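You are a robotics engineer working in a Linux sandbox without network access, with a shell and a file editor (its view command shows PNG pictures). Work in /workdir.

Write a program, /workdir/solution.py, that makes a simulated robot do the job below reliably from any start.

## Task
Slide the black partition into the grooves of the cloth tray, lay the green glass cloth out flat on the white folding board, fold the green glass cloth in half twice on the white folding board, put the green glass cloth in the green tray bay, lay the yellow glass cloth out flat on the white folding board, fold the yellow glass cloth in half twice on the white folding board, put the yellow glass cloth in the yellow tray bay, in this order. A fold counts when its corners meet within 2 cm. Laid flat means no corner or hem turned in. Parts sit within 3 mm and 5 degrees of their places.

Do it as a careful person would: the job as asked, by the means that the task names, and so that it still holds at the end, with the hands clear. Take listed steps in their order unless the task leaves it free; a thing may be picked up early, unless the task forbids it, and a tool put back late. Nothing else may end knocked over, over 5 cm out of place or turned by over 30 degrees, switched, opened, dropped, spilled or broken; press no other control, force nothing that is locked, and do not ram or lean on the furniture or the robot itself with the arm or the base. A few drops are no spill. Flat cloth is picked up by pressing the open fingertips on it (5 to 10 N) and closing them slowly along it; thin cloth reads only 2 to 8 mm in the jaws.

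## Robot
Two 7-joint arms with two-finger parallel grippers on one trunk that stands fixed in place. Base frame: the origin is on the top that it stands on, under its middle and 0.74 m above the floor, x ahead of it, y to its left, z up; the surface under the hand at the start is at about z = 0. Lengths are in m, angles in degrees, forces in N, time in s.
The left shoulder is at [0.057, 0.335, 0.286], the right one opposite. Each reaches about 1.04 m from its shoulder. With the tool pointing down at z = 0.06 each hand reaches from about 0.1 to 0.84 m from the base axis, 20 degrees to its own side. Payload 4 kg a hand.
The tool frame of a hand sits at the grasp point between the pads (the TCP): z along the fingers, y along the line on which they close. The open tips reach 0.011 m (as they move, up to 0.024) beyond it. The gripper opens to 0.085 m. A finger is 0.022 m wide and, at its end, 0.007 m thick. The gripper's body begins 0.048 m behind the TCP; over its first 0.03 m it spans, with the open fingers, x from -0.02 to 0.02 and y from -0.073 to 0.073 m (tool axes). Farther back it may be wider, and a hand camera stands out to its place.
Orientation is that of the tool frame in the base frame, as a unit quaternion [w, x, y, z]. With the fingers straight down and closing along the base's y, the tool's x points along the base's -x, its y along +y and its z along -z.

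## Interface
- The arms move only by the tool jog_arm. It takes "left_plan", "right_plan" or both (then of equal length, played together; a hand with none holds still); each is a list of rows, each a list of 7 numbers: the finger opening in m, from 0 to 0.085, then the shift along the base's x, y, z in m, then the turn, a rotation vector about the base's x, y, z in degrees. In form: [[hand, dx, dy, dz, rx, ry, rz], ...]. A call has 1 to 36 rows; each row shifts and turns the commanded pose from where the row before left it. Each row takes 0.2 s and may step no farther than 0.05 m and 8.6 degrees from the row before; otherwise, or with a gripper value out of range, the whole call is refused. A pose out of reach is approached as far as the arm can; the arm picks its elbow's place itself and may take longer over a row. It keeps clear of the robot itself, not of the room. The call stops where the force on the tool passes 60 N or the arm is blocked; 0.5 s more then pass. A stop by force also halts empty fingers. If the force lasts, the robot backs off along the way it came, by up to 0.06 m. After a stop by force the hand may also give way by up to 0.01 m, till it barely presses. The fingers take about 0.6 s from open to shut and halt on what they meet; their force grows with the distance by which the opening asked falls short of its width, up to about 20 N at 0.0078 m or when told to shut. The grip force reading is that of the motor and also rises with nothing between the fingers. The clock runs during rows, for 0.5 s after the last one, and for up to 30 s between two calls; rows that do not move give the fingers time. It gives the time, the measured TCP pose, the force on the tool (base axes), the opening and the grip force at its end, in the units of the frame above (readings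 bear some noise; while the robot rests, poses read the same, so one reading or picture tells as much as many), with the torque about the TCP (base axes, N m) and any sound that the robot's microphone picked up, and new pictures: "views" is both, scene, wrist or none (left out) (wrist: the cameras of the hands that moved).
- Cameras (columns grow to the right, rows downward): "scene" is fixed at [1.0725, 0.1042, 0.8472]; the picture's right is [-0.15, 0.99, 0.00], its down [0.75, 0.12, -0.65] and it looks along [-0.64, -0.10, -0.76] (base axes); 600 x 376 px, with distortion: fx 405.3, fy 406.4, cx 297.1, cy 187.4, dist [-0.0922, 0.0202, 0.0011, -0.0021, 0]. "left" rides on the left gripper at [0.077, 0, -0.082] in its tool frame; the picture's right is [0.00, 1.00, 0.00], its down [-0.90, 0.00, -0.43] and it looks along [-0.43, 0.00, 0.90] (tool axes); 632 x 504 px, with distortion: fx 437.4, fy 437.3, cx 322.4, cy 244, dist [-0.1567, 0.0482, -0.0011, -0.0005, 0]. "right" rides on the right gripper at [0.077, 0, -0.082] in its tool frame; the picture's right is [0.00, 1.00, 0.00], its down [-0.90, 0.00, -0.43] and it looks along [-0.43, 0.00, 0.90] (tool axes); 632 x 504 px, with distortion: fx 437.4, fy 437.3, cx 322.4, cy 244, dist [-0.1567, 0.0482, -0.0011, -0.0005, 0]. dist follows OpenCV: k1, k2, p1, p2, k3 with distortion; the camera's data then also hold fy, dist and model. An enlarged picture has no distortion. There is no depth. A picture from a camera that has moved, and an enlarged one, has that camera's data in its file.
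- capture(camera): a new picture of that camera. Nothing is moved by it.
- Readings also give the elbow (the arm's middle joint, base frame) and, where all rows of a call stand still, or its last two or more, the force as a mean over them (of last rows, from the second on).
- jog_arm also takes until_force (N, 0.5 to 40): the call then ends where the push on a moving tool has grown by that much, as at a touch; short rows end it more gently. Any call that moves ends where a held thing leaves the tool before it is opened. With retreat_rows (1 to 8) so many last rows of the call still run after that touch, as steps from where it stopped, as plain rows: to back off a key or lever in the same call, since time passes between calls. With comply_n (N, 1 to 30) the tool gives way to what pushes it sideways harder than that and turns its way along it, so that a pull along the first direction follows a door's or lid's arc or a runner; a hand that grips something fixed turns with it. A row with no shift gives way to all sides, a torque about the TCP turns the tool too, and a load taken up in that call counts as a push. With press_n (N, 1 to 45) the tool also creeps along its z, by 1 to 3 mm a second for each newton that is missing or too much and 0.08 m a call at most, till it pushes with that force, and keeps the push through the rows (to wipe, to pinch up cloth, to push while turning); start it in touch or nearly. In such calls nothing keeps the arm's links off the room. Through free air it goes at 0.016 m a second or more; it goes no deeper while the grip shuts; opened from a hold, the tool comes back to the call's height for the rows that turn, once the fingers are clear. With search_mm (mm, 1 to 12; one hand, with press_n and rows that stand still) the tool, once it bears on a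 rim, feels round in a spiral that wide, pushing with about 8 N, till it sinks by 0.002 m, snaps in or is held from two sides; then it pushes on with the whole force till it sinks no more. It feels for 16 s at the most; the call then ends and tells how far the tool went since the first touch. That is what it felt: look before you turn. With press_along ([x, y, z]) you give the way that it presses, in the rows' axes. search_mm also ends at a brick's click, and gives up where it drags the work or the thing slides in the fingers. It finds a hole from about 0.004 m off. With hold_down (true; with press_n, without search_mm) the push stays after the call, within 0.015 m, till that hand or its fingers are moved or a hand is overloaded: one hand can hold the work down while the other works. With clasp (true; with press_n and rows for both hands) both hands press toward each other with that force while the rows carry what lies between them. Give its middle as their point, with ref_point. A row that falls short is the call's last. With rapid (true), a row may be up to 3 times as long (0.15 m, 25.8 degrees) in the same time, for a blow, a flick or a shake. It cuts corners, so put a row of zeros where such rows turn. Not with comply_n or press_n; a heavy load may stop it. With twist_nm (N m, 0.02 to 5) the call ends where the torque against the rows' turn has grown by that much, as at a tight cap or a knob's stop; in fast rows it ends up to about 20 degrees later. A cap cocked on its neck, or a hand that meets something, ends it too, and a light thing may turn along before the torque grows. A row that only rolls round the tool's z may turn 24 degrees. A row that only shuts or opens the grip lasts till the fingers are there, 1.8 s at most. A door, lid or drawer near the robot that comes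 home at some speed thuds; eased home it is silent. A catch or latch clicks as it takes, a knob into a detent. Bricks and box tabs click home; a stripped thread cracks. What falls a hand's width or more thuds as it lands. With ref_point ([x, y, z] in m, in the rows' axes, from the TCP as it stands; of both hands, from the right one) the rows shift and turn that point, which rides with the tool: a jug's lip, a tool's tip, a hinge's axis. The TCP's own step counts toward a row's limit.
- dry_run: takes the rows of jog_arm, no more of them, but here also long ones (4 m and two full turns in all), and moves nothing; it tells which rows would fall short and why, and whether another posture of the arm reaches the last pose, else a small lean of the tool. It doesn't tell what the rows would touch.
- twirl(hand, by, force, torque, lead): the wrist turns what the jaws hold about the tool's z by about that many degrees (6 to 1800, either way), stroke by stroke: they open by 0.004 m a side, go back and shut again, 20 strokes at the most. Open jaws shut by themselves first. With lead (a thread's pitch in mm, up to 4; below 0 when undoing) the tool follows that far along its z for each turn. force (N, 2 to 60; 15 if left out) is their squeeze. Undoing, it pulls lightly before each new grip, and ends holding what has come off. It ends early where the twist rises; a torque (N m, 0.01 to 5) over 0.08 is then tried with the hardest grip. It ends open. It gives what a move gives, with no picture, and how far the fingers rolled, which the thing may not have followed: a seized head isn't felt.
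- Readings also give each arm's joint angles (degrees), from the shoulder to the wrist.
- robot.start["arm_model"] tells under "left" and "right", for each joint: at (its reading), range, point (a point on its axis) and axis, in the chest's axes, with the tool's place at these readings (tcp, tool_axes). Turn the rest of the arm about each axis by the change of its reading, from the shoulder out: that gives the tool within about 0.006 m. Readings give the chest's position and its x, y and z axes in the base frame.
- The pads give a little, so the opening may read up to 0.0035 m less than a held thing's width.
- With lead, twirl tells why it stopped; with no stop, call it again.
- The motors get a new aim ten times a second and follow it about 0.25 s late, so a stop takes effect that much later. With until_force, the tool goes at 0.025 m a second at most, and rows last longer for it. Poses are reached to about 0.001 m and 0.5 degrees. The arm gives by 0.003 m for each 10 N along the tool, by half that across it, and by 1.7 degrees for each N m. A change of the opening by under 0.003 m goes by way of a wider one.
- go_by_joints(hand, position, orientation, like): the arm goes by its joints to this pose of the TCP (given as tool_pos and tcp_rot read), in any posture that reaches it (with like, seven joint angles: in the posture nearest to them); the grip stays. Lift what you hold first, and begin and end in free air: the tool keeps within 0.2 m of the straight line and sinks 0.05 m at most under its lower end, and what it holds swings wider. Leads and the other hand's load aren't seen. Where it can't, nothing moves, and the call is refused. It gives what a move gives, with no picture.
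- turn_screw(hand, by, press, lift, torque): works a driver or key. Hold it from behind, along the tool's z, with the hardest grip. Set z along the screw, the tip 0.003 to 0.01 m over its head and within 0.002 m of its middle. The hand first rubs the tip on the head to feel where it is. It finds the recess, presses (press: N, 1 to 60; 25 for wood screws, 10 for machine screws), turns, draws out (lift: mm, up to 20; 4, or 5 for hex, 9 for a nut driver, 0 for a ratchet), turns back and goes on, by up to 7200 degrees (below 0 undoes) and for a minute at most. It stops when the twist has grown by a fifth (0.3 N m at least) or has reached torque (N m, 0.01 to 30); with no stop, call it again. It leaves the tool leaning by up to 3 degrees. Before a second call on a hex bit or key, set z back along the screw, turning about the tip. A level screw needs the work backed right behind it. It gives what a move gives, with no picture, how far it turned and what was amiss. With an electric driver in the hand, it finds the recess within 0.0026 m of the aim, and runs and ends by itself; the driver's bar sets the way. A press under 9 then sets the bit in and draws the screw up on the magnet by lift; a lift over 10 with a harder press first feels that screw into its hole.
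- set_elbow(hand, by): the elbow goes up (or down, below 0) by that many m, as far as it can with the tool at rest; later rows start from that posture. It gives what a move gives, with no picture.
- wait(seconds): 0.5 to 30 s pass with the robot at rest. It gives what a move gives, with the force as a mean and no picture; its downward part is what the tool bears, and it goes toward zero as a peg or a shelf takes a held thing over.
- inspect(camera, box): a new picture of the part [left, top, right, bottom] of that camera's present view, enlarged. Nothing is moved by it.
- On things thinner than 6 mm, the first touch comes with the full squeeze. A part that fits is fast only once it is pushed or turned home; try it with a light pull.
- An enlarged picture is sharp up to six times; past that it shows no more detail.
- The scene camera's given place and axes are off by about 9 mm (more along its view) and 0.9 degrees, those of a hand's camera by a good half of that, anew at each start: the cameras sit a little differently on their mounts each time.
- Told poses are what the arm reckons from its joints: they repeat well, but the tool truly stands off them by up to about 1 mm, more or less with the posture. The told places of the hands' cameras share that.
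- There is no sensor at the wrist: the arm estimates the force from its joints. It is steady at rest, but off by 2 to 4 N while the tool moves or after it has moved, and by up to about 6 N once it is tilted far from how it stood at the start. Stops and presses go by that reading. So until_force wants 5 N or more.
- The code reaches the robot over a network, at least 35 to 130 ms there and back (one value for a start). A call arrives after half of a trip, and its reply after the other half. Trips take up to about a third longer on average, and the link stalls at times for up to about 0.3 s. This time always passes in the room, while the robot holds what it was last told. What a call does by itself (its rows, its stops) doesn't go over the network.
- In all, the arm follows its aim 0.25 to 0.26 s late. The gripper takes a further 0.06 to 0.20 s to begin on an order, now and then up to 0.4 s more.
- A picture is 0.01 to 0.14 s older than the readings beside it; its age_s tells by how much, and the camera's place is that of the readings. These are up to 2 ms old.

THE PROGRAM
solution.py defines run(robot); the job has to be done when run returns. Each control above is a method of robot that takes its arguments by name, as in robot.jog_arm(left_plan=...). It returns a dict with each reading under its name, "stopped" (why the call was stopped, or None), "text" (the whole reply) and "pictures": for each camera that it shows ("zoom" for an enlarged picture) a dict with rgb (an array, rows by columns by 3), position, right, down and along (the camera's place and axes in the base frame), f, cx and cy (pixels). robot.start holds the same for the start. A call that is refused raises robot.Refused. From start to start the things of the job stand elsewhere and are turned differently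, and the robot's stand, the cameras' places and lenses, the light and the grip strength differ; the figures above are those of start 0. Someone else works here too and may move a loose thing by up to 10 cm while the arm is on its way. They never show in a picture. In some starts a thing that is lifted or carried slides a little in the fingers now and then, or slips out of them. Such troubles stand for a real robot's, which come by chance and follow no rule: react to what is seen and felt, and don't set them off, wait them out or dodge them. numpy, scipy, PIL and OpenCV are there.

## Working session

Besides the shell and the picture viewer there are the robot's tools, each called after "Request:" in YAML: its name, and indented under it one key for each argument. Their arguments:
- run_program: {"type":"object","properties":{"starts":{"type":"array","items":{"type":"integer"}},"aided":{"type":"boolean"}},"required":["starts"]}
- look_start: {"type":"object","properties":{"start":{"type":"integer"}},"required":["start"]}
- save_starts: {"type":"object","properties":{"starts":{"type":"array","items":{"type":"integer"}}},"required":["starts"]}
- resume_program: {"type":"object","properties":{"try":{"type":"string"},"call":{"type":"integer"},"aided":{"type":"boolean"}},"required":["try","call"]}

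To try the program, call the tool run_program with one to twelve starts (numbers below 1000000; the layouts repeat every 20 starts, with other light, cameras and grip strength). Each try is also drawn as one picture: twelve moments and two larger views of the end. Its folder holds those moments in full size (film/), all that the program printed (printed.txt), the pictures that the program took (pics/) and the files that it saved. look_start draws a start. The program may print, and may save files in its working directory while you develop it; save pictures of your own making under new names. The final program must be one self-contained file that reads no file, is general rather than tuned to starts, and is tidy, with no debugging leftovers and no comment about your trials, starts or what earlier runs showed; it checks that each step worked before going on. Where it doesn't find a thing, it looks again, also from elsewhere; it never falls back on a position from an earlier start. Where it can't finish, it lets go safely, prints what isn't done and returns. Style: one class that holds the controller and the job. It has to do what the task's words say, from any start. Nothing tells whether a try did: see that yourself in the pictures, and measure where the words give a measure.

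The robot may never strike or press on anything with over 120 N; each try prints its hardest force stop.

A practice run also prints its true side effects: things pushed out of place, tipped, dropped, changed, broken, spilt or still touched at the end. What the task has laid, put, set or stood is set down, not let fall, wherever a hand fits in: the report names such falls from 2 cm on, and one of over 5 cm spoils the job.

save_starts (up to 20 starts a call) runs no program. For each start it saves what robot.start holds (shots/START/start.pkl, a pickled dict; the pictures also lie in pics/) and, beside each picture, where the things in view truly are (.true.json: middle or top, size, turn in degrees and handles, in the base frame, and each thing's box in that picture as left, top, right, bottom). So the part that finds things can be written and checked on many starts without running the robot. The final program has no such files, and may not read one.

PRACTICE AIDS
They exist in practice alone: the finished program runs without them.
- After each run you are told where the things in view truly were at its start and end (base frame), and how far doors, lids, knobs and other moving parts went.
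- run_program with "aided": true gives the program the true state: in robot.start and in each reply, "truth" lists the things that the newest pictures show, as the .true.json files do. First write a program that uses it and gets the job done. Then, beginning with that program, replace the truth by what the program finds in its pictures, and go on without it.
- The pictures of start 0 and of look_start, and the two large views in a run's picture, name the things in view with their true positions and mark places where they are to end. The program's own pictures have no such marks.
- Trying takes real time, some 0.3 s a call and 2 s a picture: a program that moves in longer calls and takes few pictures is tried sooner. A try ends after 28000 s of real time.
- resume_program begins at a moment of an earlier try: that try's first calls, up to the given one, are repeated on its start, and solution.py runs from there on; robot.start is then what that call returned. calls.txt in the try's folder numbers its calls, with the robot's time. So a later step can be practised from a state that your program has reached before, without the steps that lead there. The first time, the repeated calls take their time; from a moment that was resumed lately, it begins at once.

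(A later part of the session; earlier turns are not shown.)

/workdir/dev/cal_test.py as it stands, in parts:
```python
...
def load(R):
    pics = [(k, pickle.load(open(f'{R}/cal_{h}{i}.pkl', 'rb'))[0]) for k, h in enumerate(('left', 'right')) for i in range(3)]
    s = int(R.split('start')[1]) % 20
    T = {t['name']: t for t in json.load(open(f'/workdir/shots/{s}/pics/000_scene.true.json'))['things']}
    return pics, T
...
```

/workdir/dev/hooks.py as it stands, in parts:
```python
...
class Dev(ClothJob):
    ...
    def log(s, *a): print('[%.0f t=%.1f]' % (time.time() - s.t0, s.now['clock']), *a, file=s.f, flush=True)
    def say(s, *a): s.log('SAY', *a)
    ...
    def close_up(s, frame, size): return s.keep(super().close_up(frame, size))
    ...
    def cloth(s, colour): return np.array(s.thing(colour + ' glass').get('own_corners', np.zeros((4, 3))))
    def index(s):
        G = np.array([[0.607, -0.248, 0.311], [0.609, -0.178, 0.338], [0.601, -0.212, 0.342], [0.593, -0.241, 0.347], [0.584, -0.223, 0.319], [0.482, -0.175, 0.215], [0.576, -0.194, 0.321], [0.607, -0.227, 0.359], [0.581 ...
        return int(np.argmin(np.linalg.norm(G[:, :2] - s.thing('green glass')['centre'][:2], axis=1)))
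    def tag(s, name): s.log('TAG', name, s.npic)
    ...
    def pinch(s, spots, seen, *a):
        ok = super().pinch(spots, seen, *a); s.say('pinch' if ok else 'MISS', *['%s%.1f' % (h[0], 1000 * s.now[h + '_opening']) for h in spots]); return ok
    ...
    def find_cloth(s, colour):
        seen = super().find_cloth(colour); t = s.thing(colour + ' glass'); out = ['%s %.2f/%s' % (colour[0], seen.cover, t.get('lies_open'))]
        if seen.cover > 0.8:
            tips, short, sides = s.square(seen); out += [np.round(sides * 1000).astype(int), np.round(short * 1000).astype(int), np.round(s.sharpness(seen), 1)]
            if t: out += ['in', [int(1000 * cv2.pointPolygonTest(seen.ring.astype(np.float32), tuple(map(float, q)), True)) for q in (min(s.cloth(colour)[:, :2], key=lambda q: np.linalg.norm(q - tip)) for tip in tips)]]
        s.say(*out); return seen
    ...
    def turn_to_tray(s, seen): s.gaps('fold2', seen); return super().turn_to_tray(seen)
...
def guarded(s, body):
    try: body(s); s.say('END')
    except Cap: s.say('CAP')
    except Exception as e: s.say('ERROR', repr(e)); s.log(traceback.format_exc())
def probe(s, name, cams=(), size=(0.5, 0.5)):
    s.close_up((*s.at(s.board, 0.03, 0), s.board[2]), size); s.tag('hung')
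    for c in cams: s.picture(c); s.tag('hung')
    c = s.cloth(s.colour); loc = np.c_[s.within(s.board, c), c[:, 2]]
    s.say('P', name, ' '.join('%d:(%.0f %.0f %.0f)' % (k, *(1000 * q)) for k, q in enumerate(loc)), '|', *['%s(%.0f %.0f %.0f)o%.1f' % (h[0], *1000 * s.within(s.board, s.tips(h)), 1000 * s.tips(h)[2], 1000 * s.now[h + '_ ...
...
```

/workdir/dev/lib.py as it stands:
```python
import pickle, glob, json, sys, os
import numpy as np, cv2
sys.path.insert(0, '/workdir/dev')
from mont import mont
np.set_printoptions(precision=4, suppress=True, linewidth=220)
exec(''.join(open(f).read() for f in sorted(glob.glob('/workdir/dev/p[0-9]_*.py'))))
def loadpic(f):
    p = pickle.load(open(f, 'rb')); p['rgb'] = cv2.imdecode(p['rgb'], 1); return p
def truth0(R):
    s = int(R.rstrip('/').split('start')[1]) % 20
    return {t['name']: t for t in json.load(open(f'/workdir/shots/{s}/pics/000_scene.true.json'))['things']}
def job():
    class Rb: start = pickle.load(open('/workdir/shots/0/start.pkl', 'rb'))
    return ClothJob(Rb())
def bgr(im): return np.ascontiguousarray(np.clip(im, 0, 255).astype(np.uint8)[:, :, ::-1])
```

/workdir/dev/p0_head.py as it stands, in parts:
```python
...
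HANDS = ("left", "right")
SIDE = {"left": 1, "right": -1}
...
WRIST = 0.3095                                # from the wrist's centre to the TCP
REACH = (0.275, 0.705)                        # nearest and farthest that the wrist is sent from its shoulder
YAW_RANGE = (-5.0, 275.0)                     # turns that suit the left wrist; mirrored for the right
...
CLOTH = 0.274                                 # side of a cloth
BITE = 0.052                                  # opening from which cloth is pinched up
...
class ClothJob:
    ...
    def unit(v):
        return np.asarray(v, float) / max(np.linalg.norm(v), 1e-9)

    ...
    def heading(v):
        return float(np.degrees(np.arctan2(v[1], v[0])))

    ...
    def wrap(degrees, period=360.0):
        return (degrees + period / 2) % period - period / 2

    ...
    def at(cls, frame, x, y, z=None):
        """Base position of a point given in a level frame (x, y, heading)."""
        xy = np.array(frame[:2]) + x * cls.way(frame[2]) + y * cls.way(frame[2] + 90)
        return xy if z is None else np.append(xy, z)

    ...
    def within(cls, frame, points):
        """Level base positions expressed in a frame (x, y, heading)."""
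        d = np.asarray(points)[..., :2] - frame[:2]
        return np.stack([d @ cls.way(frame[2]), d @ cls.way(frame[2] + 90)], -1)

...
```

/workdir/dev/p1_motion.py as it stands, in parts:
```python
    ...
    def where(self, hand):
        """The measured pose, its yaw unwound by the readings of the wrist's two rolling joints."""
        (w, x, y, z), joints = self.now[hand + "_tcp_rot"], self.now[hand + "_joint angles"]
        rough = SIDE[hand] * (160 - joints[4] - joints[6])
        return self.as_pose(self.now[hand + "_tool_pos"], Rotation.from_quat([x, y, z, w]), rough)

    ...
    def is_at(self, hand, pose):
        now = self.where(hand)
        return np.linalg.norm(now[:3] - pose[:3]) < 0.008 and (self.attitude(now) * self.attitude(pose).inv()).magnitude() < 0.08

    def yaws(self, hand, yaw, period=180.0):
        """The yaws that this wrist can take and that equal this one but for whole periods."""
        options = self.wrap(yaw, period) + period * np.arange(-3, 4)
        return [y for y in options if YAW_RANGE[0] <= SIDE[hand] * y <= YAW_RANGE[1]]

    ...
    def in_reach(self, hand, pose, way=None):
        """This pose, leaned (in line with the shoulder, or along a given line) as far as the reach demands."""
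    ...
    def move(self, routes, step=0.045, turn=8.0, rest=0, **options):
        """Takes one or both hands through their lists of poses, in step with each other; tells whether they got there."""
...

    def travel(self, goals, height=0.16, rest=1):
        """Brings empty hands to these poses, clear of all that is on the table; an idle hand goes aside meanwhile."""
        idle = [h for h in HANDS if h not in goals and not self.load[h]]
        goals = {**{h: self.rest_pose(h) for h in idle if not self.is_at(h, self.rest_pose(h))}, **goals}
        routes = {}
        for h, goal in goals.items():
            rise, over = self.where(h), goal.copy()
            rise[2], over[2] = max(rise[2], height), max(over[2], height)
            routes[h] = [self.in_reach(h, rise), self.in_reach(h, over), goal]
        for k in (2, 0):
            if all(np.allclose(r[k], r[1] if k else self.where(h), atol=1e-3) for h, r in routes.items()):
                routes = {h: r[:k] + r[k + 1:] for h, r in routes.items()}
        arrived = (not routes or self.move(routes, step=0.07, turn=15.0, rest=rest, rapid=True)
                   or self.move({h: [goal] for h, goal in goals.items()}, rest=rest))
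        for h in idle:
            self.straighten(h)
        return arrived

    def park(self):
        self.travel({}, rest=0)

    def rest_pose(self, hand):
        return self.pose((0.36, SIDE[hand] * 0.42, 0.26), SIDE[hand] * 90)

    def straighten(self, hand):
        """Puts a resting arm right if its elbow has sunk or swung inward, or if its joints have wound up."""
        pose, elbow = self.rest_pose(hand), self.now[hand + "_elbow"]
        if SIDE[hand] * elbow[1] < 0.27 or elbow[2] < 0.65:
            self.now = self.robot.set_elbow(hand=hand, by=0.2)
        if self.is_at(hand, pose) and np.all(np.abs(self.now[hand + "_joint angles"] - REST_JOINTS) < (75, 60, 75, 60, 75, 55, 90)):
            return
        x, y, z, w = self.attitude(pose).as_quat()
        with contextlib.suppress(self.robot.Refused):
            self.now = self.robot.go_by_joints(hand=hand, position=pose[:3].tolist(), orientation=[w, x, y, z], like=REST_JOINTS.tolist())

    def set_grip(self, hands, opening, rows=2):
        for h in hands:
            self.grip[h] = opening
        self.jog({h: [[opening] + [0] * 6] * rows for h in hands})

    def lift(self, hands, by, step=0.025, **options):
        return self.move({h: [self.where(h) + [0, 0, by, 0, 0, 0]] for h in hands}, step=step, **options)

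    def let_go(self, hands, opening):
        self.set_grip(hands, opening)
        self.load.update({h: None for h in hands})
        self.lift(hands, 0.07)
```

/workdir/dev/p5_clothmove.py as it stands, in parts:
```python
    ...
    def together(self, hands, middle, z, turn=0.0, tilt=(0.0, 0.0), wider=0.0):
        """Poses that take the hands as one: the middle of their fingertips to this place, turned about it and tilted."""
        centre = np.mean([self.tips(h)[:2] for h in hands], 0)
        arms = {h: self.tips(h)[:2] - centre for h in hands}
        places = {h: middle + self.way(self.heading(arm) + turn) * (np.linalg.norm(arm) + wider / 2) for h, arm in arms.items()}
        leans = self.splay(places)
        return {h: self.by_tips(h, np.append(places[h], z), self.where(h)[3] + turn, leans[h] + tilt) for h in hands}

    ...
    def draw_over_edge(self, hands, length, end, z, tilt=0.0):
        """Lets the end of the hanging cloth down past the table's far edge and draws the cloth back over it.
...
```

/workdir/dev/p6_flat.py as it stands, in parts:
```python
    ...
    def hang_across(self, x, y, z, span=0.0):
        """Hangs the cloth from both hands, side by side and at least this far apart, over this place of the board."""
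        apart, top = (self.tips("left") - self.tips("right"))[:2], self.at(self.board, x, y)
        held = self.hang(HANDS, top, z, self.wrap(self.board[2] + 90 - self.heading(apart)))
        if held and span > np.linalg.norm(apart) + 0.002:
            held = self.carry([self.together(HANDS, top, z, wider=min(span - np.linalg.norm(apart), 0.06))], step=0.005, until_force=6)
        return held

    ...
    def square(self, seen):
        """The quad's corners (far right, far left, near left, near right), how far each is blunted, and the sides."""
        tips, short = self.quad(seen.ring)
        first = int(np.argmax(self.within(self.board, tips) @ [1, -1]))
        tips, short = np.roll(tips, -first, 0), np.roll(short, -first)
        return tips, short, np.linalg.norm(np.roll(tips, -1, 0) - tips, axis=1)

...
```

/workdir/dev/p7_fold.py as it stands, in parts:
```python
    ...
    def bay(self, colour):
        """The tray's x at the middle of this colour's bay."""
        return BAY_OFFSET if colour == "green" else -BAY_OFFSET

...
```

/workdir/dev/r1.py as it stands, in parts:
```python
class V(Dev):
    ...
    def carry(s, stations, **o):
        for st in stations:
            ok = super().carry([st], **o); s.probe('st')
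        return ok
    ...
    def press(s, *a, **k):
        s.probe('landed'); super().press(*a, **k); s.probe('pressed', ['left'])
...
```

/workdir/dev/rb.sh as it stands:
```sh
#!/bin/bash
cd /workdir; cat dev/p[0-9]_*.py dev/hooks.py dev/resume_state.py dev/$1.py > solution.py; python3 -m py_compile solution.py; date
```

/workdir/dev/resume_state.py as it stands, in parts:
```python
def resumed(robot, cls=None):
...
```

View /workdir/pics/m.png

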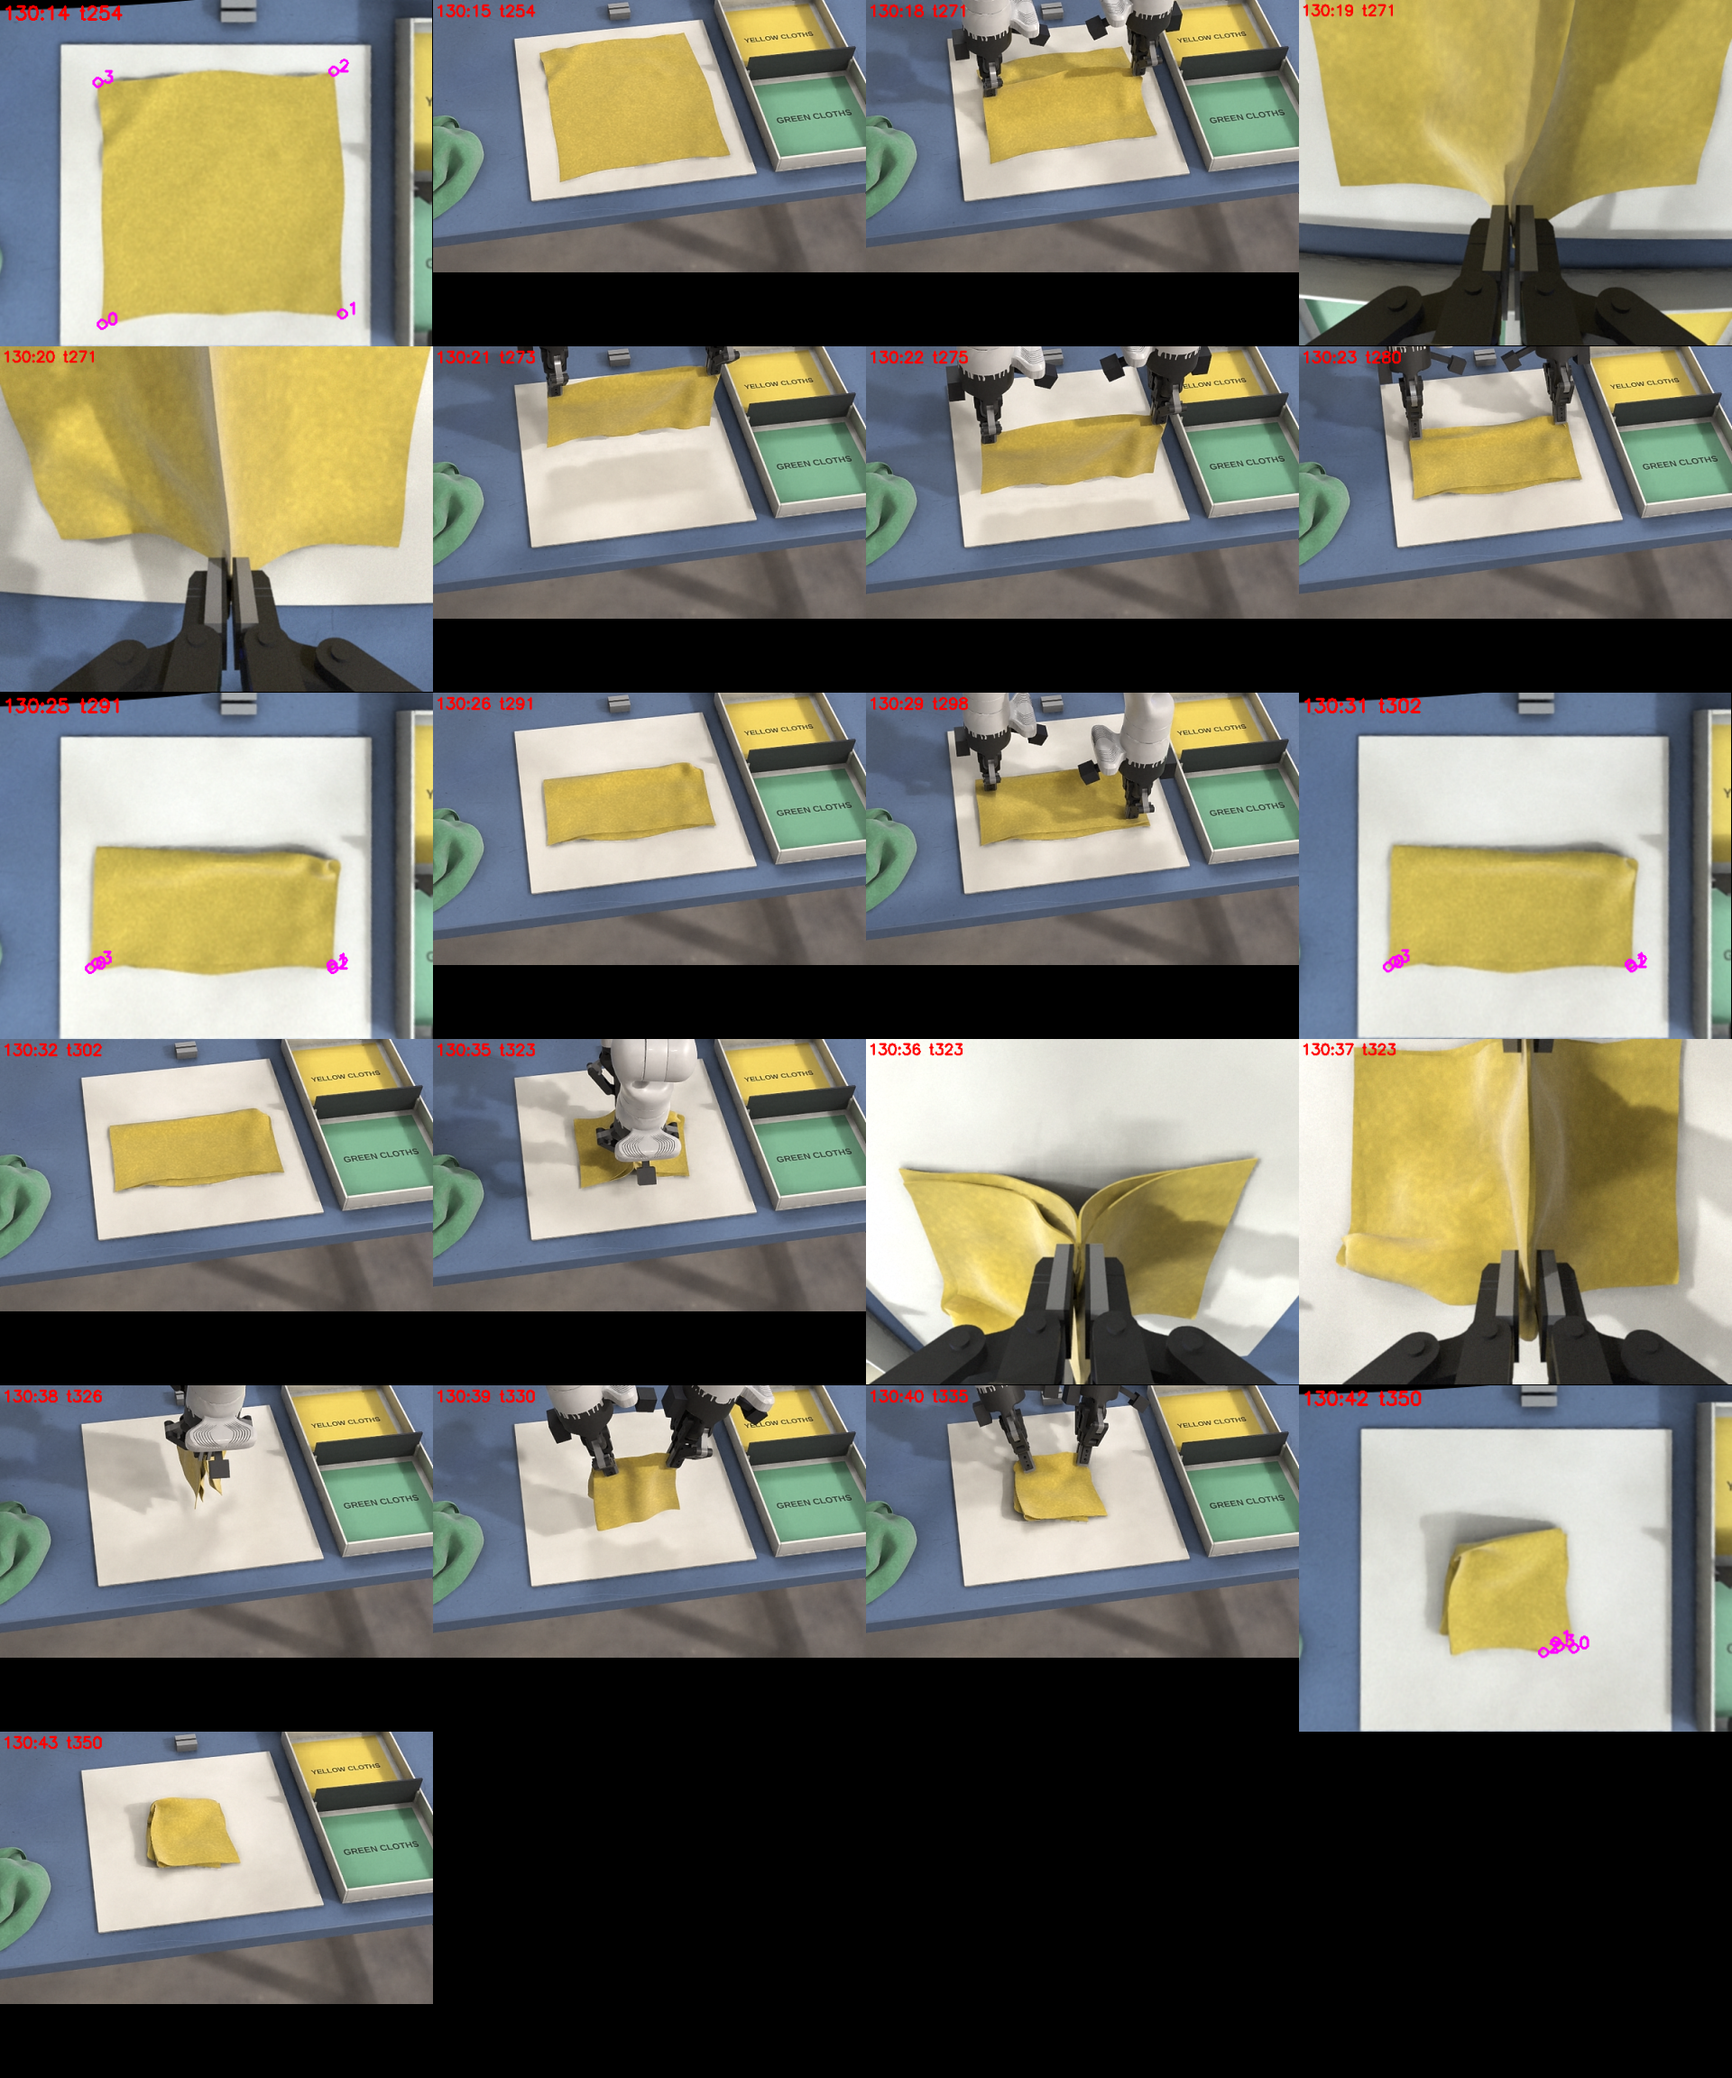

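```bash
cd /workdir/dev && sed -i 's/^REACH = (0.275, 0.705) /REACH = (0.3, 0.705)   /' p0_head.py && python3 - <<'E'
s = open('p1_motion.py').read()
old = s[s.index('    def travel(self'):s.index('    def park(self)')]
new = '''    def travel(self, goals, height=0.16, rest=1):
        """Brings empty hands to these poses, clear of all that is on the table; an idle hand goes aside meanwhile."""
        idle = [h for h in HANDS if h not in goals and not self.load[h]]
        aside = {h: self.rest_pose(h) for h in idle if not self.is_at(h, self.rest_pose(h))}
        arrived = self.cross_over({**aside, **goals}, height, rest)
        strayed = [h for h, goal in goals.items() if not (arrived or self.is_at(h, goal))]
        for h in idle + strayed:
            self.straighten(h)
        return not strayed or self.cross_over(goals, height, rest)

    def cross_over(self, goals, height, rest):
        """Takes the hands up to this height, across, and down to their goals."""
        routes = {}
        for h, goal in goals.items():
            rise, over = self.where(h), goal.copy()
            rise[2], over[2] = max(rise[2], height), max(over[2], height)
            routes[h] = [self.in_reach(h, rise), self.in_reach(h, over), goal]
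        for k in (2, 0):
            if all(np.allclose(r[k], r[1] if k else self.where(h), atol=1e-3) for h, r in routes.items()):
                routes = {h: r[:k] + r[k + 1:] for h, r in routes.items()}
        return (not routes or self.move(routes, step=0.07, turn=15.0, rest=rest, rapid=True)
                or self.move({h: [goal] for h, goal in goals.items()}, rest=rest))

'''
s = s.replace(old, new)
s = s.replace('"""Puts a resting arm right if its elbow has sunk or swung inward, or if its joints have wound up."""', '"""Puts an empty arm right, at rest, if its elbow has sunk or swung inward, or if its joints have wound up."""')
open('p1_motion.py', 'w').write(s)
E
cat > r4.py <<'E'
class V(Dev):
    colour = 'yellow'
    def tips4(s, seen):
        tips = s.square(seen)[0]; out = []
        for k, t in enumerate(tips):
            way = s.unit(s.unit(t - tips[k - 1]) + s.unit(t - tips[(k + 1) % 4]))
            out.append(seen.ring[np.argmax(np.where(np.linalg.norm(seen.ring - t, axis=1) < 0.03, seen.ring @ way, -9))] + 0.0028 * way)
        return np.array(out)
    def fold(s, seen, frame, yaws, inset, bite, end, tilt):
        local = s.within(frame, seen.ring); on = local[np.abs(local[:, 1]) < 0.012, 0]
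        spots = {h: SimpleNamespace(place=s.at(frame, np.median(on[SIDE[h] * (on - on.mean()) > 0]) - SIDE[h] * inset, 0), yaw=frame[2] + yaws[h], stay=np.zeros(2)) for h in HANDS}
        s.say('spots', *[np.round(1000 * s.within(s.board, spots[h].place), 1) for h in HANDS])
        if not s.pinch(spots, seen, bite): return
        s.lift(HANDS, 0.025, rest=1); s.probe('ridge', HANDS)
        mid = np.mean([s.tips(h)[:2] for h in HANDS], 0)
        s.carry([s.together(HANDS, mid, 0.165)], step=0.025, rest=1); s.probe('up')
        apart = (s.tips('left') - s.tips('right'))[:2]
        s.carry([s.together(HANDS, s.at(s.board, 0.13, end[1]), 0.165, s.wrap(s.board[2] + 90 - s.heading(apart)))], step=0.035, rest=1); s.probe('turned')
        s.draw_over_edge(HANDS, CLOTH / 2, end, 0.012, tilt); s.probe('laid')
        s.set_grip(HANDS, 0.016); s.load.update({h: None for h in HANDS})
        s.move({h: [s.in_reach(h, s.where(h) + [-0.03, 0, 0.0, 0, 0, 0]), s.in_reach(h, s.where(h) + [-0.035, 0, 0.06, 0, 0, 0])] for h in HANDS}, step=0.02)
    def fold_once(s, seen):
        t = s.tips4(seen); a, b = t[[1, 2]].mean(0), t[[0, 3]].mean(0)
        s.fold(seen, np.array([*(a + b) / 2, s.heading(a - b)]), {"left": 0, "right": -180}, 0.011, BITE, (0.015, 0), 30)
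    def fold_twice(s, seen):
        t = s.tips4(seen)
        s.fold(seen, np.array([*(t[0] + t[1]) / 2, s.heading(t[1] - t[0]) - 90]), {"left": 180, "right": -180}, 0.013, 0.06, (0.03, -0.06), 40)
    def slide_into_bay(s, seen):
        tips = s.square(seen)[0]
        inward = s.unit(tips[0] + tips[3] - tips[1] - tips[2])
        turn = s.wrap(s.wrap(s.tray[2], 180) - 90 - s.heading(inward))
        spot = s.spot("left", (tips[1] + tips[2]) / 2 + 0.008 * inward, inward)
        if not s.pinch({"left": spot}, seen, 0.06): return
        frame = np.array([*s.at(s.tray, s.bay(seen.colour), 0), s.wrap(s.tray[2], 180)])
        look = lambda name: (s.probe(name, ['left']), s.close_up((*s.at(frame, 0, -0.06), frame[2]), (0.25, 0.34)), s.tag('hung'))
        look('scooped')
        for y, z, tilt in ((-0.17, 0.045, 5), (-0.135, 0.06, 15), (-0.05, 0.058, 25), (0.02, 0.035, 25), (0.052, 0.016, 15)):
            s.carry([s.together(["left"], s.at(frame, 0, y), z, turn, -tilt * s.way(frame[2] + 90))], step=0.02); turn = 0
            if y > -0.1: look('y%.0f' % (1000 * y))
        s.let_go(["left"], 0.03); s.park(); look('bay')
def body(s):
    seen = s.find_cloth('yellow'); s.probe('flat'); s.fold_once(seen)
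    seen = s.find_cloth('yellow'); s.probe('fold1'); s.fold_twice(seen)
    seen = s.find_cloth('yellow'); s.probe('fold2'); s.turn_to_tray(seen)
    seen = s.find_cloth('yellow'); s.probe('round'); s.slide_into_bay(seen)
def run(robot):
    s = resumed(robot, V); guarded(s, body)
E
./rb.sh r4
```

```text
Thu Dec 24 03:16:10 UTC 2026
```

Request:
resume_program:
  try: "038_start130"
  call: 137
  aided: true

```text
start 130: the program ran to its end; ended at 353 s after 98 calls; force stops 0; side effects: none; picture: runs/043_start130/film.png
truly, at the start (base frame, m): partition middle [0.27, 0.13, 0.03], turned 90.0 degrees; green glass cloth middle [0.563, -0.243, 0.016], its own corners [[0.557, -0.265, 0.001], [0.67, -0.226, 0.001], [0.556, -0.242, 0.003], [0.548, -0.232, 0.003]], 35% lying open; white folding board top [0.485, 0.105, 0.005], turned 90.0 degrees; green tray bay top [0.564, 0.415, 0.004], turned 90.0 degrees; yellow glass cloth middle [0.297, -0.211, 0.014], its own corners [[0.212, -0.188, 0.003], [0.322, -0.142, 0.001], [0.221, -0.256, 0.001], [0.202, -0.173, 0.001]], 30% lying open; yellow tray bay top [0.376, 0.415, 0.004], turned 90.0 degrees; cloth tray middle [0.47, 0.415, 0.018], turned 90.0 degrees
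truly, at the end (base frame, m): partition middle [0.47, 0.416, 0.034], turned 90.0 degrees; green glass cloth middle [0.563, -0.243, 0.016], its own corners [[0.557, -0.265, 0.001], [0.67, -0.226, 0.001], [0.556, -0.242, 0.003], [0.548, -0.232, 0.003]], 35% lying open; white folding board top [0.485, 0.105, 0.005], turned 90.0 degrees; green tray bay top [0.564, 0.415, 0.004], turned 90.0 degrees; yellow glass cloth middle [0.365, 0.416, 0.009], its own corners [[0.437, 0.364, 0.012], [0.44, 0.355, 0.005], [0.429, 0.336, 0.005], [0.416, 0.358, 0.009]], 30% lying open; yellow tray bay top [0.376, 0.415, 0.004], turned 90.0 degrees; cloth tray middle [0.47, 0.415, 0.018], turned 90.0 degrees; box of nitrile gloves middle [0.02, 0.52, 0.033], turned 85.0 degrees
```

```bash
cd /workdir/dev; R=$(ls /workdir/runs | tail -1); grep -E "SAY|NOTE|STRAI" /workdir/runs/$R/log.txt | cut -c1-200; python3 tags2.py 5 400 hung,look 0 999 $R
```

```text
[5 t=231.9] SAY y 0.99/1.0 [270 276 272 274] [1 1 1 3] [0.6 1.  1.  1. ] in [-4, -4, -4, -1]
[7 t=231.9] SAY P flat 0:(149 -132 6) 1:(134 144 7) 2:(-148 137 6) 3:(-128 -135 6) |
[7 t=231.9] SAY spots [ -6.4 134.9] [   8.2 -120.7]
[48 t=242.8] SAY pinch l2.4 r2.4
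[59 t=243.8] SAY P ridge 0:(115 -133 6) 1:(95 146 8) 2:(-111 136 6) 3:(-86 -134 6) | l(-6 135 52)o2.4 r(9 -120 52)o2.4
[70 t=246.0] SAY P up 0:(10 -140 42) 1:(-1 138 45) 2:(-2 145 45) 3:(-2 -126 48) | l(-6 135 166)o2.4 r(8 -121 164)o2.4
[79 t=247.8] SAY P turned 0:(120 -148 42) 1:(118 130 45) 2:(115 138 45) 3:(110 -133 49) | l(130 129 164)o2.4 r(130 -128 164)o2.4
[107 t=252.4] SAY P laid 0:(136 -148 6) 1:(133 132 12) 2:(134 138 8) 3:(132 -135 6) | l(15 129 13)o2.4 r(15 -129 13)o2.4
[129 t=258.9] STRAIGHTEN go_ r
[134 t=265.4] SAY y 0.50/0.54
[135 t=265.4] SAY P fold1 0:(136 -148 6) 1:(133 132 12) 2:(135 139 8) 3:(132 -135 6) |
[135 t=265.4] SAY spots [127.4  -5.8] [16.4 -6.1]
[228 t=286.2] SAY pinch l3.2 r4.4
[247 t=287.2] SAY P ridge 0:(125 -112 6) 1:(151 86 12) 2:(152 93 8) 3:(122 -101 6) | l(126 -5 53)o3.2 r(18 -6 54)o4.4
[270 t=289.5] SAY P up 0:(123 -47 55) 1:(145 43 75) 2:(148 13 49) 3:(123 -27 64) | l(126 -6 166)o3.2 r(17 -6 168)o4.4
[311 t=293.2] SAY P turned 0:(159 -3 52) 1:(91 22 77) 2:(104 16 51) 3:(145 -11 60) | l(129 -5 168)o3.2 r(131 -115 166)o4.1
[361 t=298.1] SAY P laid 0:(151 -2 12) 1:(125 22 6) 2:(153 12 6) 3:(143 -10 10) | l(29 -5 16)o2.7 r(30 -115 15)o4.1
[394 t=307.6] STRAIGHTEN go_ r
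[400 t=314.6] SAY y 0.27/0.3
[401 t=314.6] SAY P fold2 0:(144 2 14) 1:(125 22 6) 2:(152 13 6) 3:(142 -9 10) |
[401 t=314.6] SAY fold2 [156 157] max 36 [[-16, 15, -3], [11, 6, -3], [1, -16, 1], [3, -5, 5]]
[447 t=327.8] SAY y 0.27/0.31
[449 t=327.8] SAY P round 0:(-49 -42 13) 1:(-25 -28 6) 2:(-40 -52 6) 3:(-59 -37 10) |
[491 t=339.5] SAY pinch l4.1
[495 t=339.5] SAY P scooped 0:(-28 -29 13) 1:(-15 -23 6) 2:(-28 -48 6) 3:(-44 -30 10) | l(-80 78 24)o4.1
[533 t=344.2] SAY P y-50 0:(-47 167 16) 1:(-42 166 6) 2:(-54 141 6) 3:(-67 162 10) | l(-110 261 57)o4.1
[550 t=346.0] SAY P y20 0:(-48 234 11) 1:(-45 226 5) 2:(-54 216 24) 3:(-69 229 11) | l(-109 330 36)o4.1
[566 t=347.5] SAY P y52 0:(-47 261 13) 1:(-45 252 5) 2:(-55 232 5) 3:(-69 255 9) | l(-108 363 17)o4.1
[581 t=352.9] SAY P bay 0:(-48 260 12) 1:(-45 251 5) 2:(-56 232 5) 3:(-69 254 9) |
[582 t=352.9] SAY END
```

View /workdir/pics/m.png

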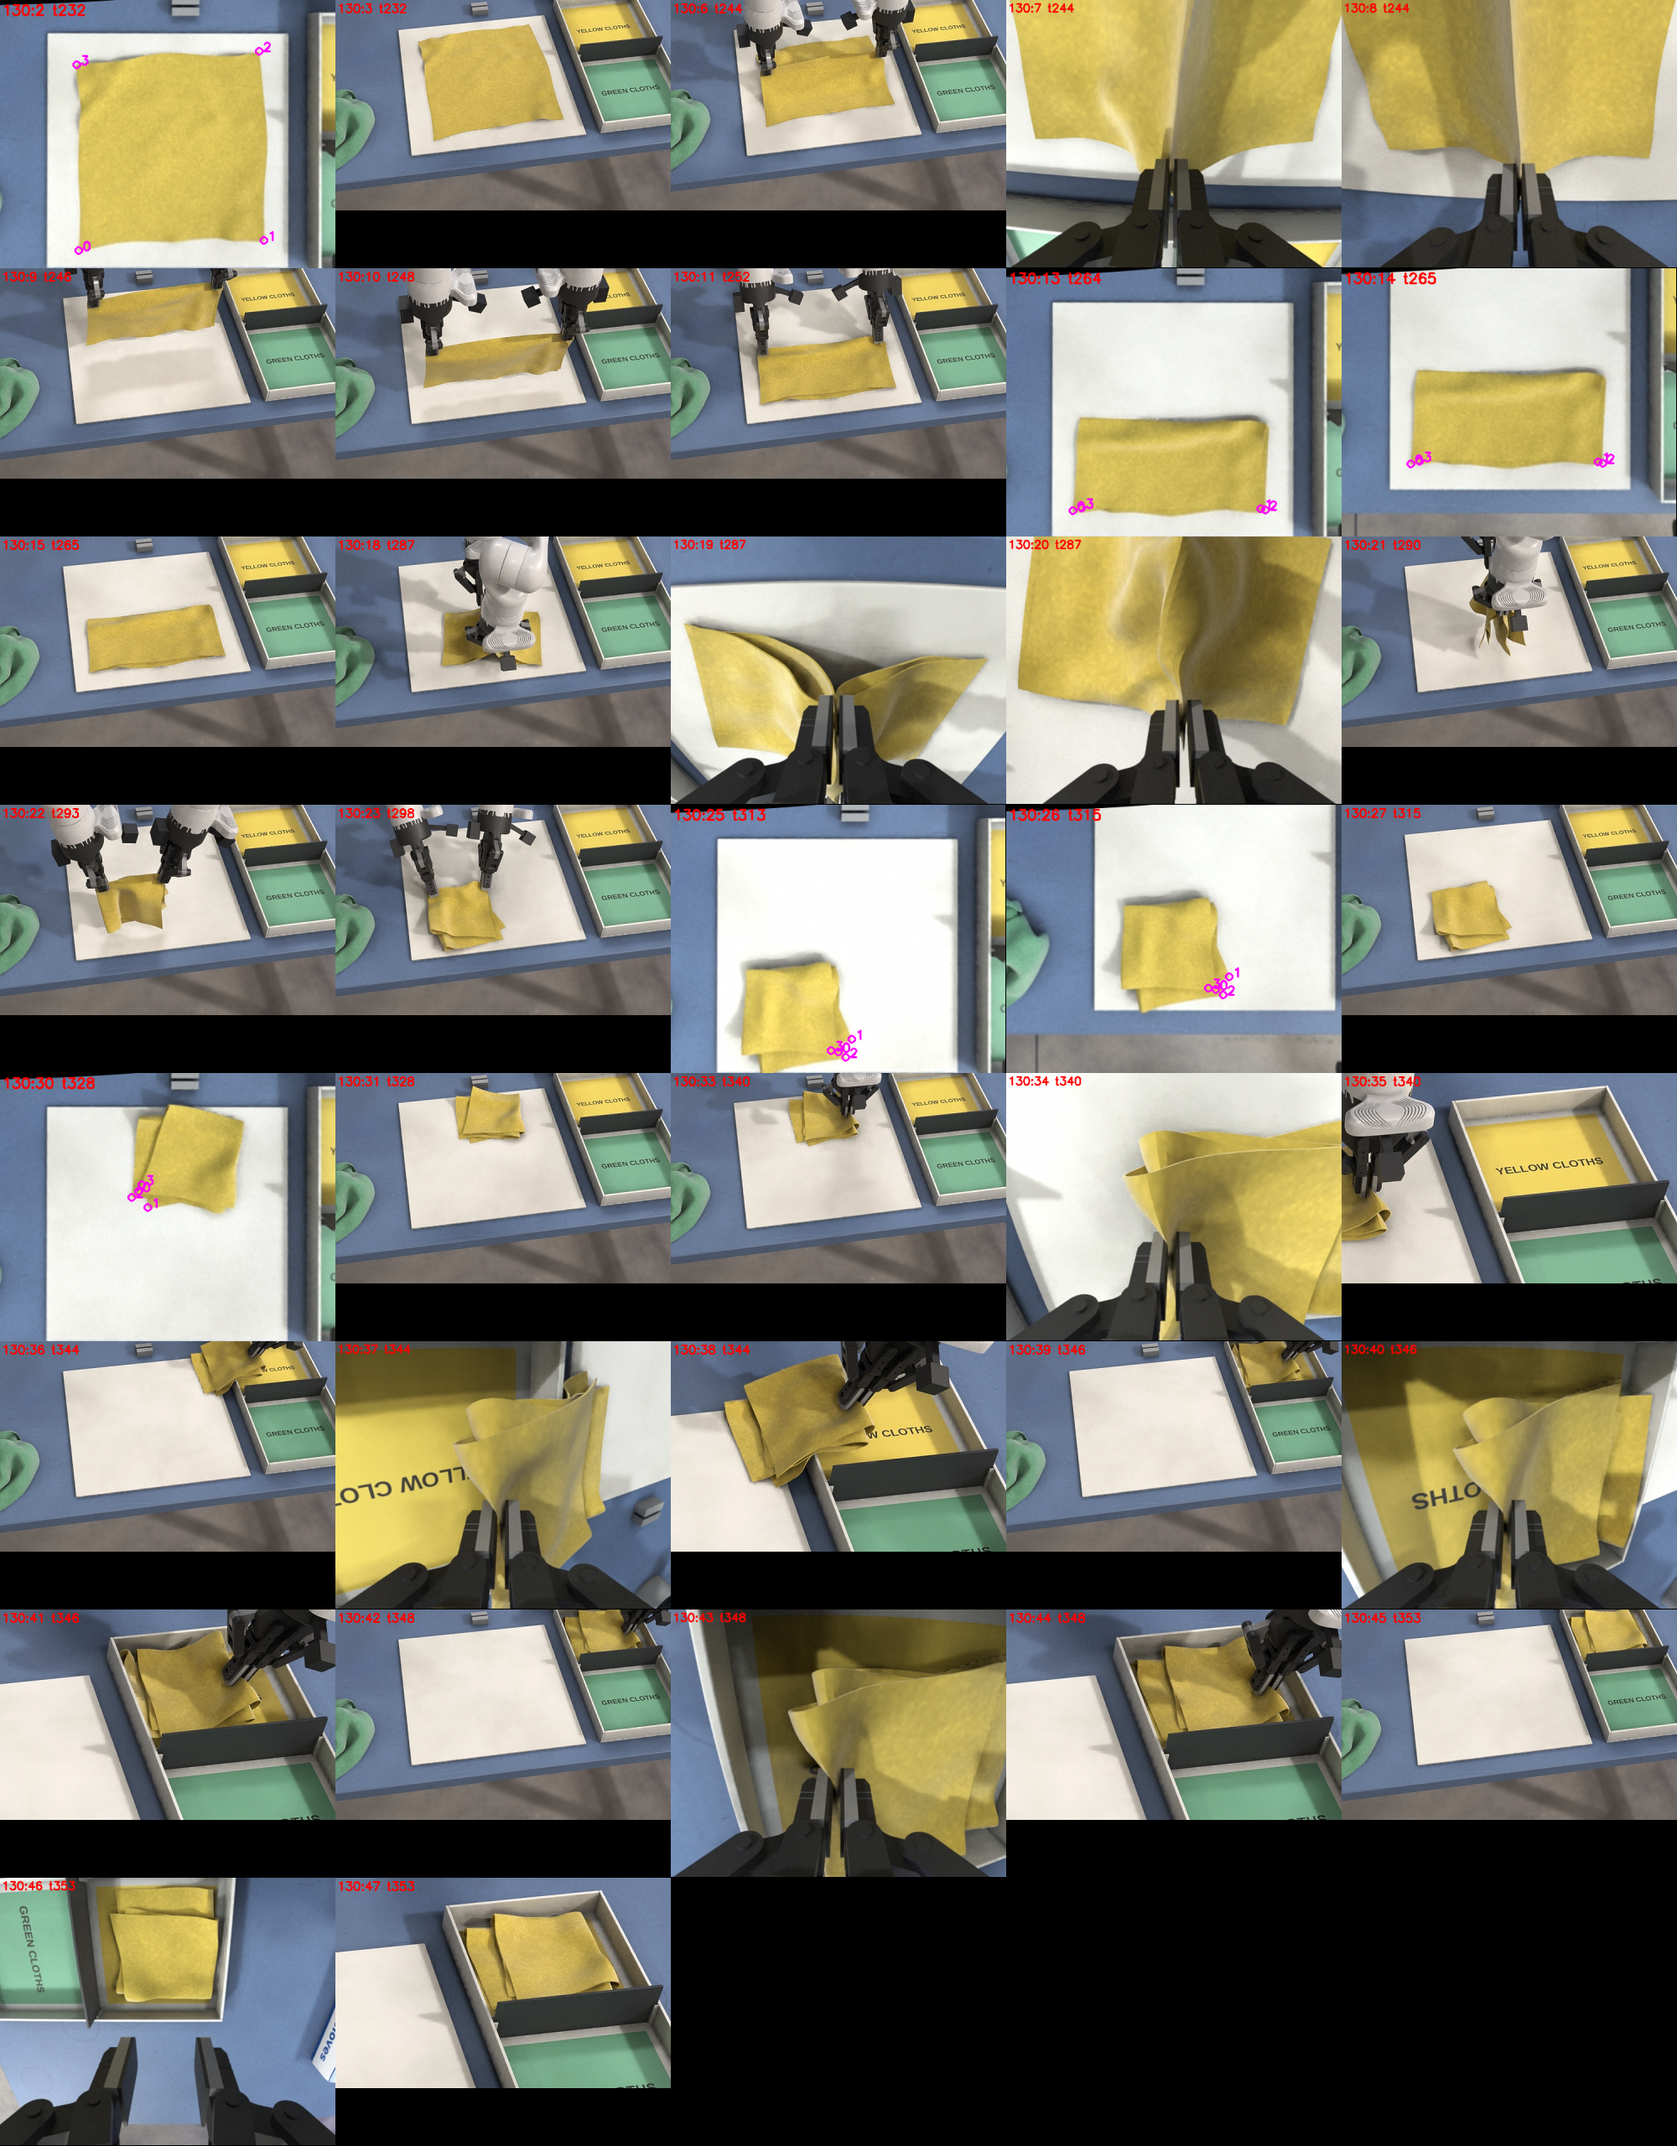

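```bash
cd /workdir/dev && cat > r5.py <<'E'
class V(Dev):
    colour = 'yellow'
    def tips4(s, seen):
        tips = s.square(seen)[0]; out = []
        for k, t in enumerate(tips):
            way = s.unit(s.unit(t - tips[k - 1]) + s.unit(t - tips[(k + 1) % 4]))
            out.append(seen.ring[np.argmax(np.where(np.linalg.norm(seen.ring - t, axis=1) < 0.03, seen.ring @ way, -9))] + 0.0028 * way)
        return np.array(out)
    def fold_once(s, seen):
        t = s.tips4(seen); a, b = t[[1, 2]].mean(0), t[[0, 3]].mean(0)
        frame = np.array([*(a + b) / 2, s.heading(a - b)]); yaws = {"left": 0, "right": -180}
        local = s.within(frame, seen.ring); on = local[np.abs(local[:, 1]) < 0.012, 0]
        spots = {h: SimpleNamespace(place=s.at(frame, np.median(on[SIDE[h] * (on - on.mean()) > 0]) - SIDE[h] * 0.011, 0), yaw=frame[2] + yaws[h], stay=np.zeros(2)) for h in HANDS}
        if not s.pinch(spots, seen): return
        s.hang_across(0.13, 0, 0.165)
        s.draw_over_edge(HANDS, CLOTH / 2, (-0.01, 0), 0.012, 30)
        s.set_grip(HANDS, 0.016); s.load.update({h: None for h in HANDS})
        s.move({h: [s.in_reach(h, s.where(h) + [-0.03, 0, 0.0, 0, 0, 0]), s.in_reach(h, s.where(h) + [-0.035, 0, 0.06, 0, 0, 0])] for h in HANDS}, step=0.02)
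    def fold_twice(s, seen):
        t = s.tips4(seen); bite, margin = 0.06, 0.013
        frame = np.array([*t[0], s.heading(t[1] - t[0])]); local = s.within(frame, seen.ring); along = s.way(frame[2])
        across = local[np.abs(local[:, 0] - 0.045) < 0.02, 1]
        ys = {'left': np.median(across[across < 0.07]) + 0.013, 'right': np.median(across[across > 0.07]) - 0.017}
        ends = {h: np.median(local[(np.abs(local[:, 1] - ys[h]) < 0.008) & (local[:, 0] < 0.1), 0]) for h in HANDS}
        x = max(ends.values()) + margin + bite / 2
        spots = {h: SimpleNamespace(place=s.at(frame, x, ys[h]), yaw=frame[2] - 90 + SIDE[h] * 180, stay=along) for h in HANDS}
        c = s.cloth('yellow'); held = np.argsort(np.linalg.norm(c[:, :2] - t[0], axis=1)); up, low = held[:2], held[2:]
        grip = s.within(np.array([*c[up, :2].mean(0), frame[2]]), spots['left'].place) + [bite / 2, 0]
        s.say('ys', ys, ends, 'grip', grip)
        if not s.pinch(spots, seen, bite): return
        s.probe('ridge', HANDS)
        s.hang_across(0.1, -0.02, 0.24); s.probe('hang', HANDS)
        s.draw_over_edge(HANDS, 0.206, (-0.06, -0.02), 0.04); s.probe('trailed', HANDS)
        def goal(x, z):
            corner = s.cloth('yellow')[low, :2].mean(0); half = (s.tips('left') - s.tips('right'))[:2] / 2
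            return s.together(HANDS, corner + s.way(s.board[2]) * x - s.way(s.board[2] + 90) * grip[1] - half, z)
        s.carry([goal(-0.15, 0.07), goal(-0.11, 0.068)], step=0.02, rest=1); s.probe('over', HANDS)
        s.carry([goal(-grip[0] + 0.018, 0.035)], step=0.02, rest=1); s.probe('hover', HANDS)
        s.carry([goal(-grip[0], 0.012)], step=0.01, rest=1); s.probe('down', HANDS)
        s.press({h: s.way(s.board[2]) * (bite + 0.004) / 2 for h in HANDS}, np.linspace(0, bite + 0.004, 7)[1:], 5); s.probe('wiped', HANDS)
        s.load.update({h: None for h in HANDS}); s.lift(HANDS, 0.06)
def body(s):
    seen = s.find_cloth('yellow'); s.fold_once(seen)
    seen = s.find_cloth('yellow'); s.probe('fold1'); s.fold_twice(seen)
    seen = s.find_cloth('yellow'); s.probe('fold2')
def run(robot):
    s = resumed(robot, V); guarded(s, body)
E
cat > show.sh <<'E'
#!/bin/bash
cd /workdir/dev; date; R=$(ls /workdir/runs | tail -1); grep -E "SAY|NOTE|STRAI|Error|line " /workdir/runs/$R/log.txt | cut -c1-200; python3 tags2.py ${1:-6} ${2:-330} hung,look ${3:-0} 9999 $R
E
chmod +x show.sh; ./rb.sh r5
```

```text
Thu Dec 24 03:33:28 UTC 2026
```

Request:
resume_program:
  try: "038_start130"
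  call: 137
  aided: true

```text
start 130: the program ran to its end; ended at 306 s after 61 calls; force stops 0; side effects: none; picture: runs/044_start130/film.png
truly, at the start (base frame, m): partition middle [0.27, 0.13, 0.03], turned 90.0 degrees; green glass cloth middle [0.563, -0.243, 0.016], its own corners [[0.557, -0.265, 0.001], [0.67, -0.226, 0.001], [0.556, -0.242, 0.003], [0.548, -0.232, 0.003]], 35% lying open; white folding board top [0.485, 0.105, 0.005], turned 90.0 degrees; green tray bay top [0.564, 0.415, 0.004], turned 90.0 degrees; yellow glass cloth middle [0.297, -0.211, 0.014], its own corners [[0.212, -0.188, 0.003], [0.322, -0.142, 0.001], [0.221, -0.256, 0.001], [0.202, -0.173, 0.001]], 30% lying open; yellow tray bay top [0.376, 0.415, 0.004], turned 90.0 degrees; cloth tray middle [0.47, 0.415, 0.018], turned 90.0 degrees
truly, at the end (base frame, m): partition middle [0.47, 0.416, 0.034], turned 90.0 degrees; green glass cloth middle [0.563, -0.243, 0.016], its own corners [[0.557, -0.265, 0.001], [0.67, -0.226, 0.001], [0.556, -0.242, 0.003], [0.548, -0.232, 0.003]], 35% lying open; white folding board top [0.485, 0.105, 0.005], turned 90.0 degrees; green tray bay top [0.564, 0.415, 0.004], turned 90.0 degrees; yellow glass cloth middle [0.552, 0.086, 0.013], its own corners [[0.564, 0.165, 0.014], [0.602, 0.17, 0.006], [0.627, 0.155, 0.006], [0.547, 0.152, 0.008]], 30% lying open; yellow tray bay top [0.376, 0.415, 0.004], turned 90.0 degrees
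```

```bash
/workdir/dev/show.sh 6 330 250
```

```text
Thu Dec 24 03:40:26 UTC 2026
[6 t=231.8] SAY y 0.98/1.0 [270 276 271 274] [1 1 1 3] [0.6 1.  1.  1. ] in [-4, -4, -4, -1]
[51 t=242.7] SAY pinch l2.4 r2.4
[124 t=256.3] STRAIGHTEN go_ r
[126 t=261.4] SAY y 0.49/0.52
[128 t=261.4] SAY P fold1 0:(114 -137 8) 1:(84 142 11) 2:(97 143 9) 3:(108 -132 6) |
[128 t=261.4] SAY ys {'left': np.float64(0.015641183581676585), 'right': np.float64(0.1197839982581219)} {'left': np.float64(0.0032486786819731855), 'right': np.float64(0.005501818574722977)} grip [0.
[213 t=278.4] SAY pinch l10.4 r4.4
[217 t=278.4] SAY P ridge 0:(109 -78 9) 1:(98 125 11) 2:(111 125 9) 3:(103 -72 7) | l(90 -69 23)o10.4 r(-8 -76 26)o4.4
[248 t=282.9] SAY P hang 0:(105 48 226) 1:(95 38 38) 2:(96 8 14) 3:(105 42 223) |
[283 t=288.8] SAY P trailed 0:(-59 48 29) 1:(116 61 6) 2:(141 37 6) 3:(-59 44 25) | l(-60 29 43)o3.6 r(-61 -69 42)o4.1
[299 t=291.3] SAY P over 0:(20 54 57) 1:(116 61 6) 2:(141 37 6) 3:(19 50 53) | l(19 35 71)o3.6 r(18 -64 71)o4.1
[315 t=293.3] SAY P hover 0:(73 54 24) 1:(119 61 6) 2:(144 37 6) 3:(72 50 20) | l(72 35 37)o3.6 r(72 -64 38)o4.1
[328 t=295.1] SAY P down 0:(63 54 9) 1:(119 61 6) 2:(144 35 6) 3:(63 50 7) | l(59 35 21)o4.1 r(57 -63 15)o4.1
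[346 t=298.1] SAY P wiped 0:(79 61 14) 1:(117 66 6) 2:(142 51 6) 3:(62 48 8) | l(89 39 27)o64.4 r(88 -65 19)o63.9
[356 t=305.2] SAY y 0.25/0.3
[357 t=305.2] SAY P fold2 0:(79 61 14) 1:(117 66 6) 2:(142 51 6) 3:(62 48 8) |
[357 t=305.2] SAY END
```

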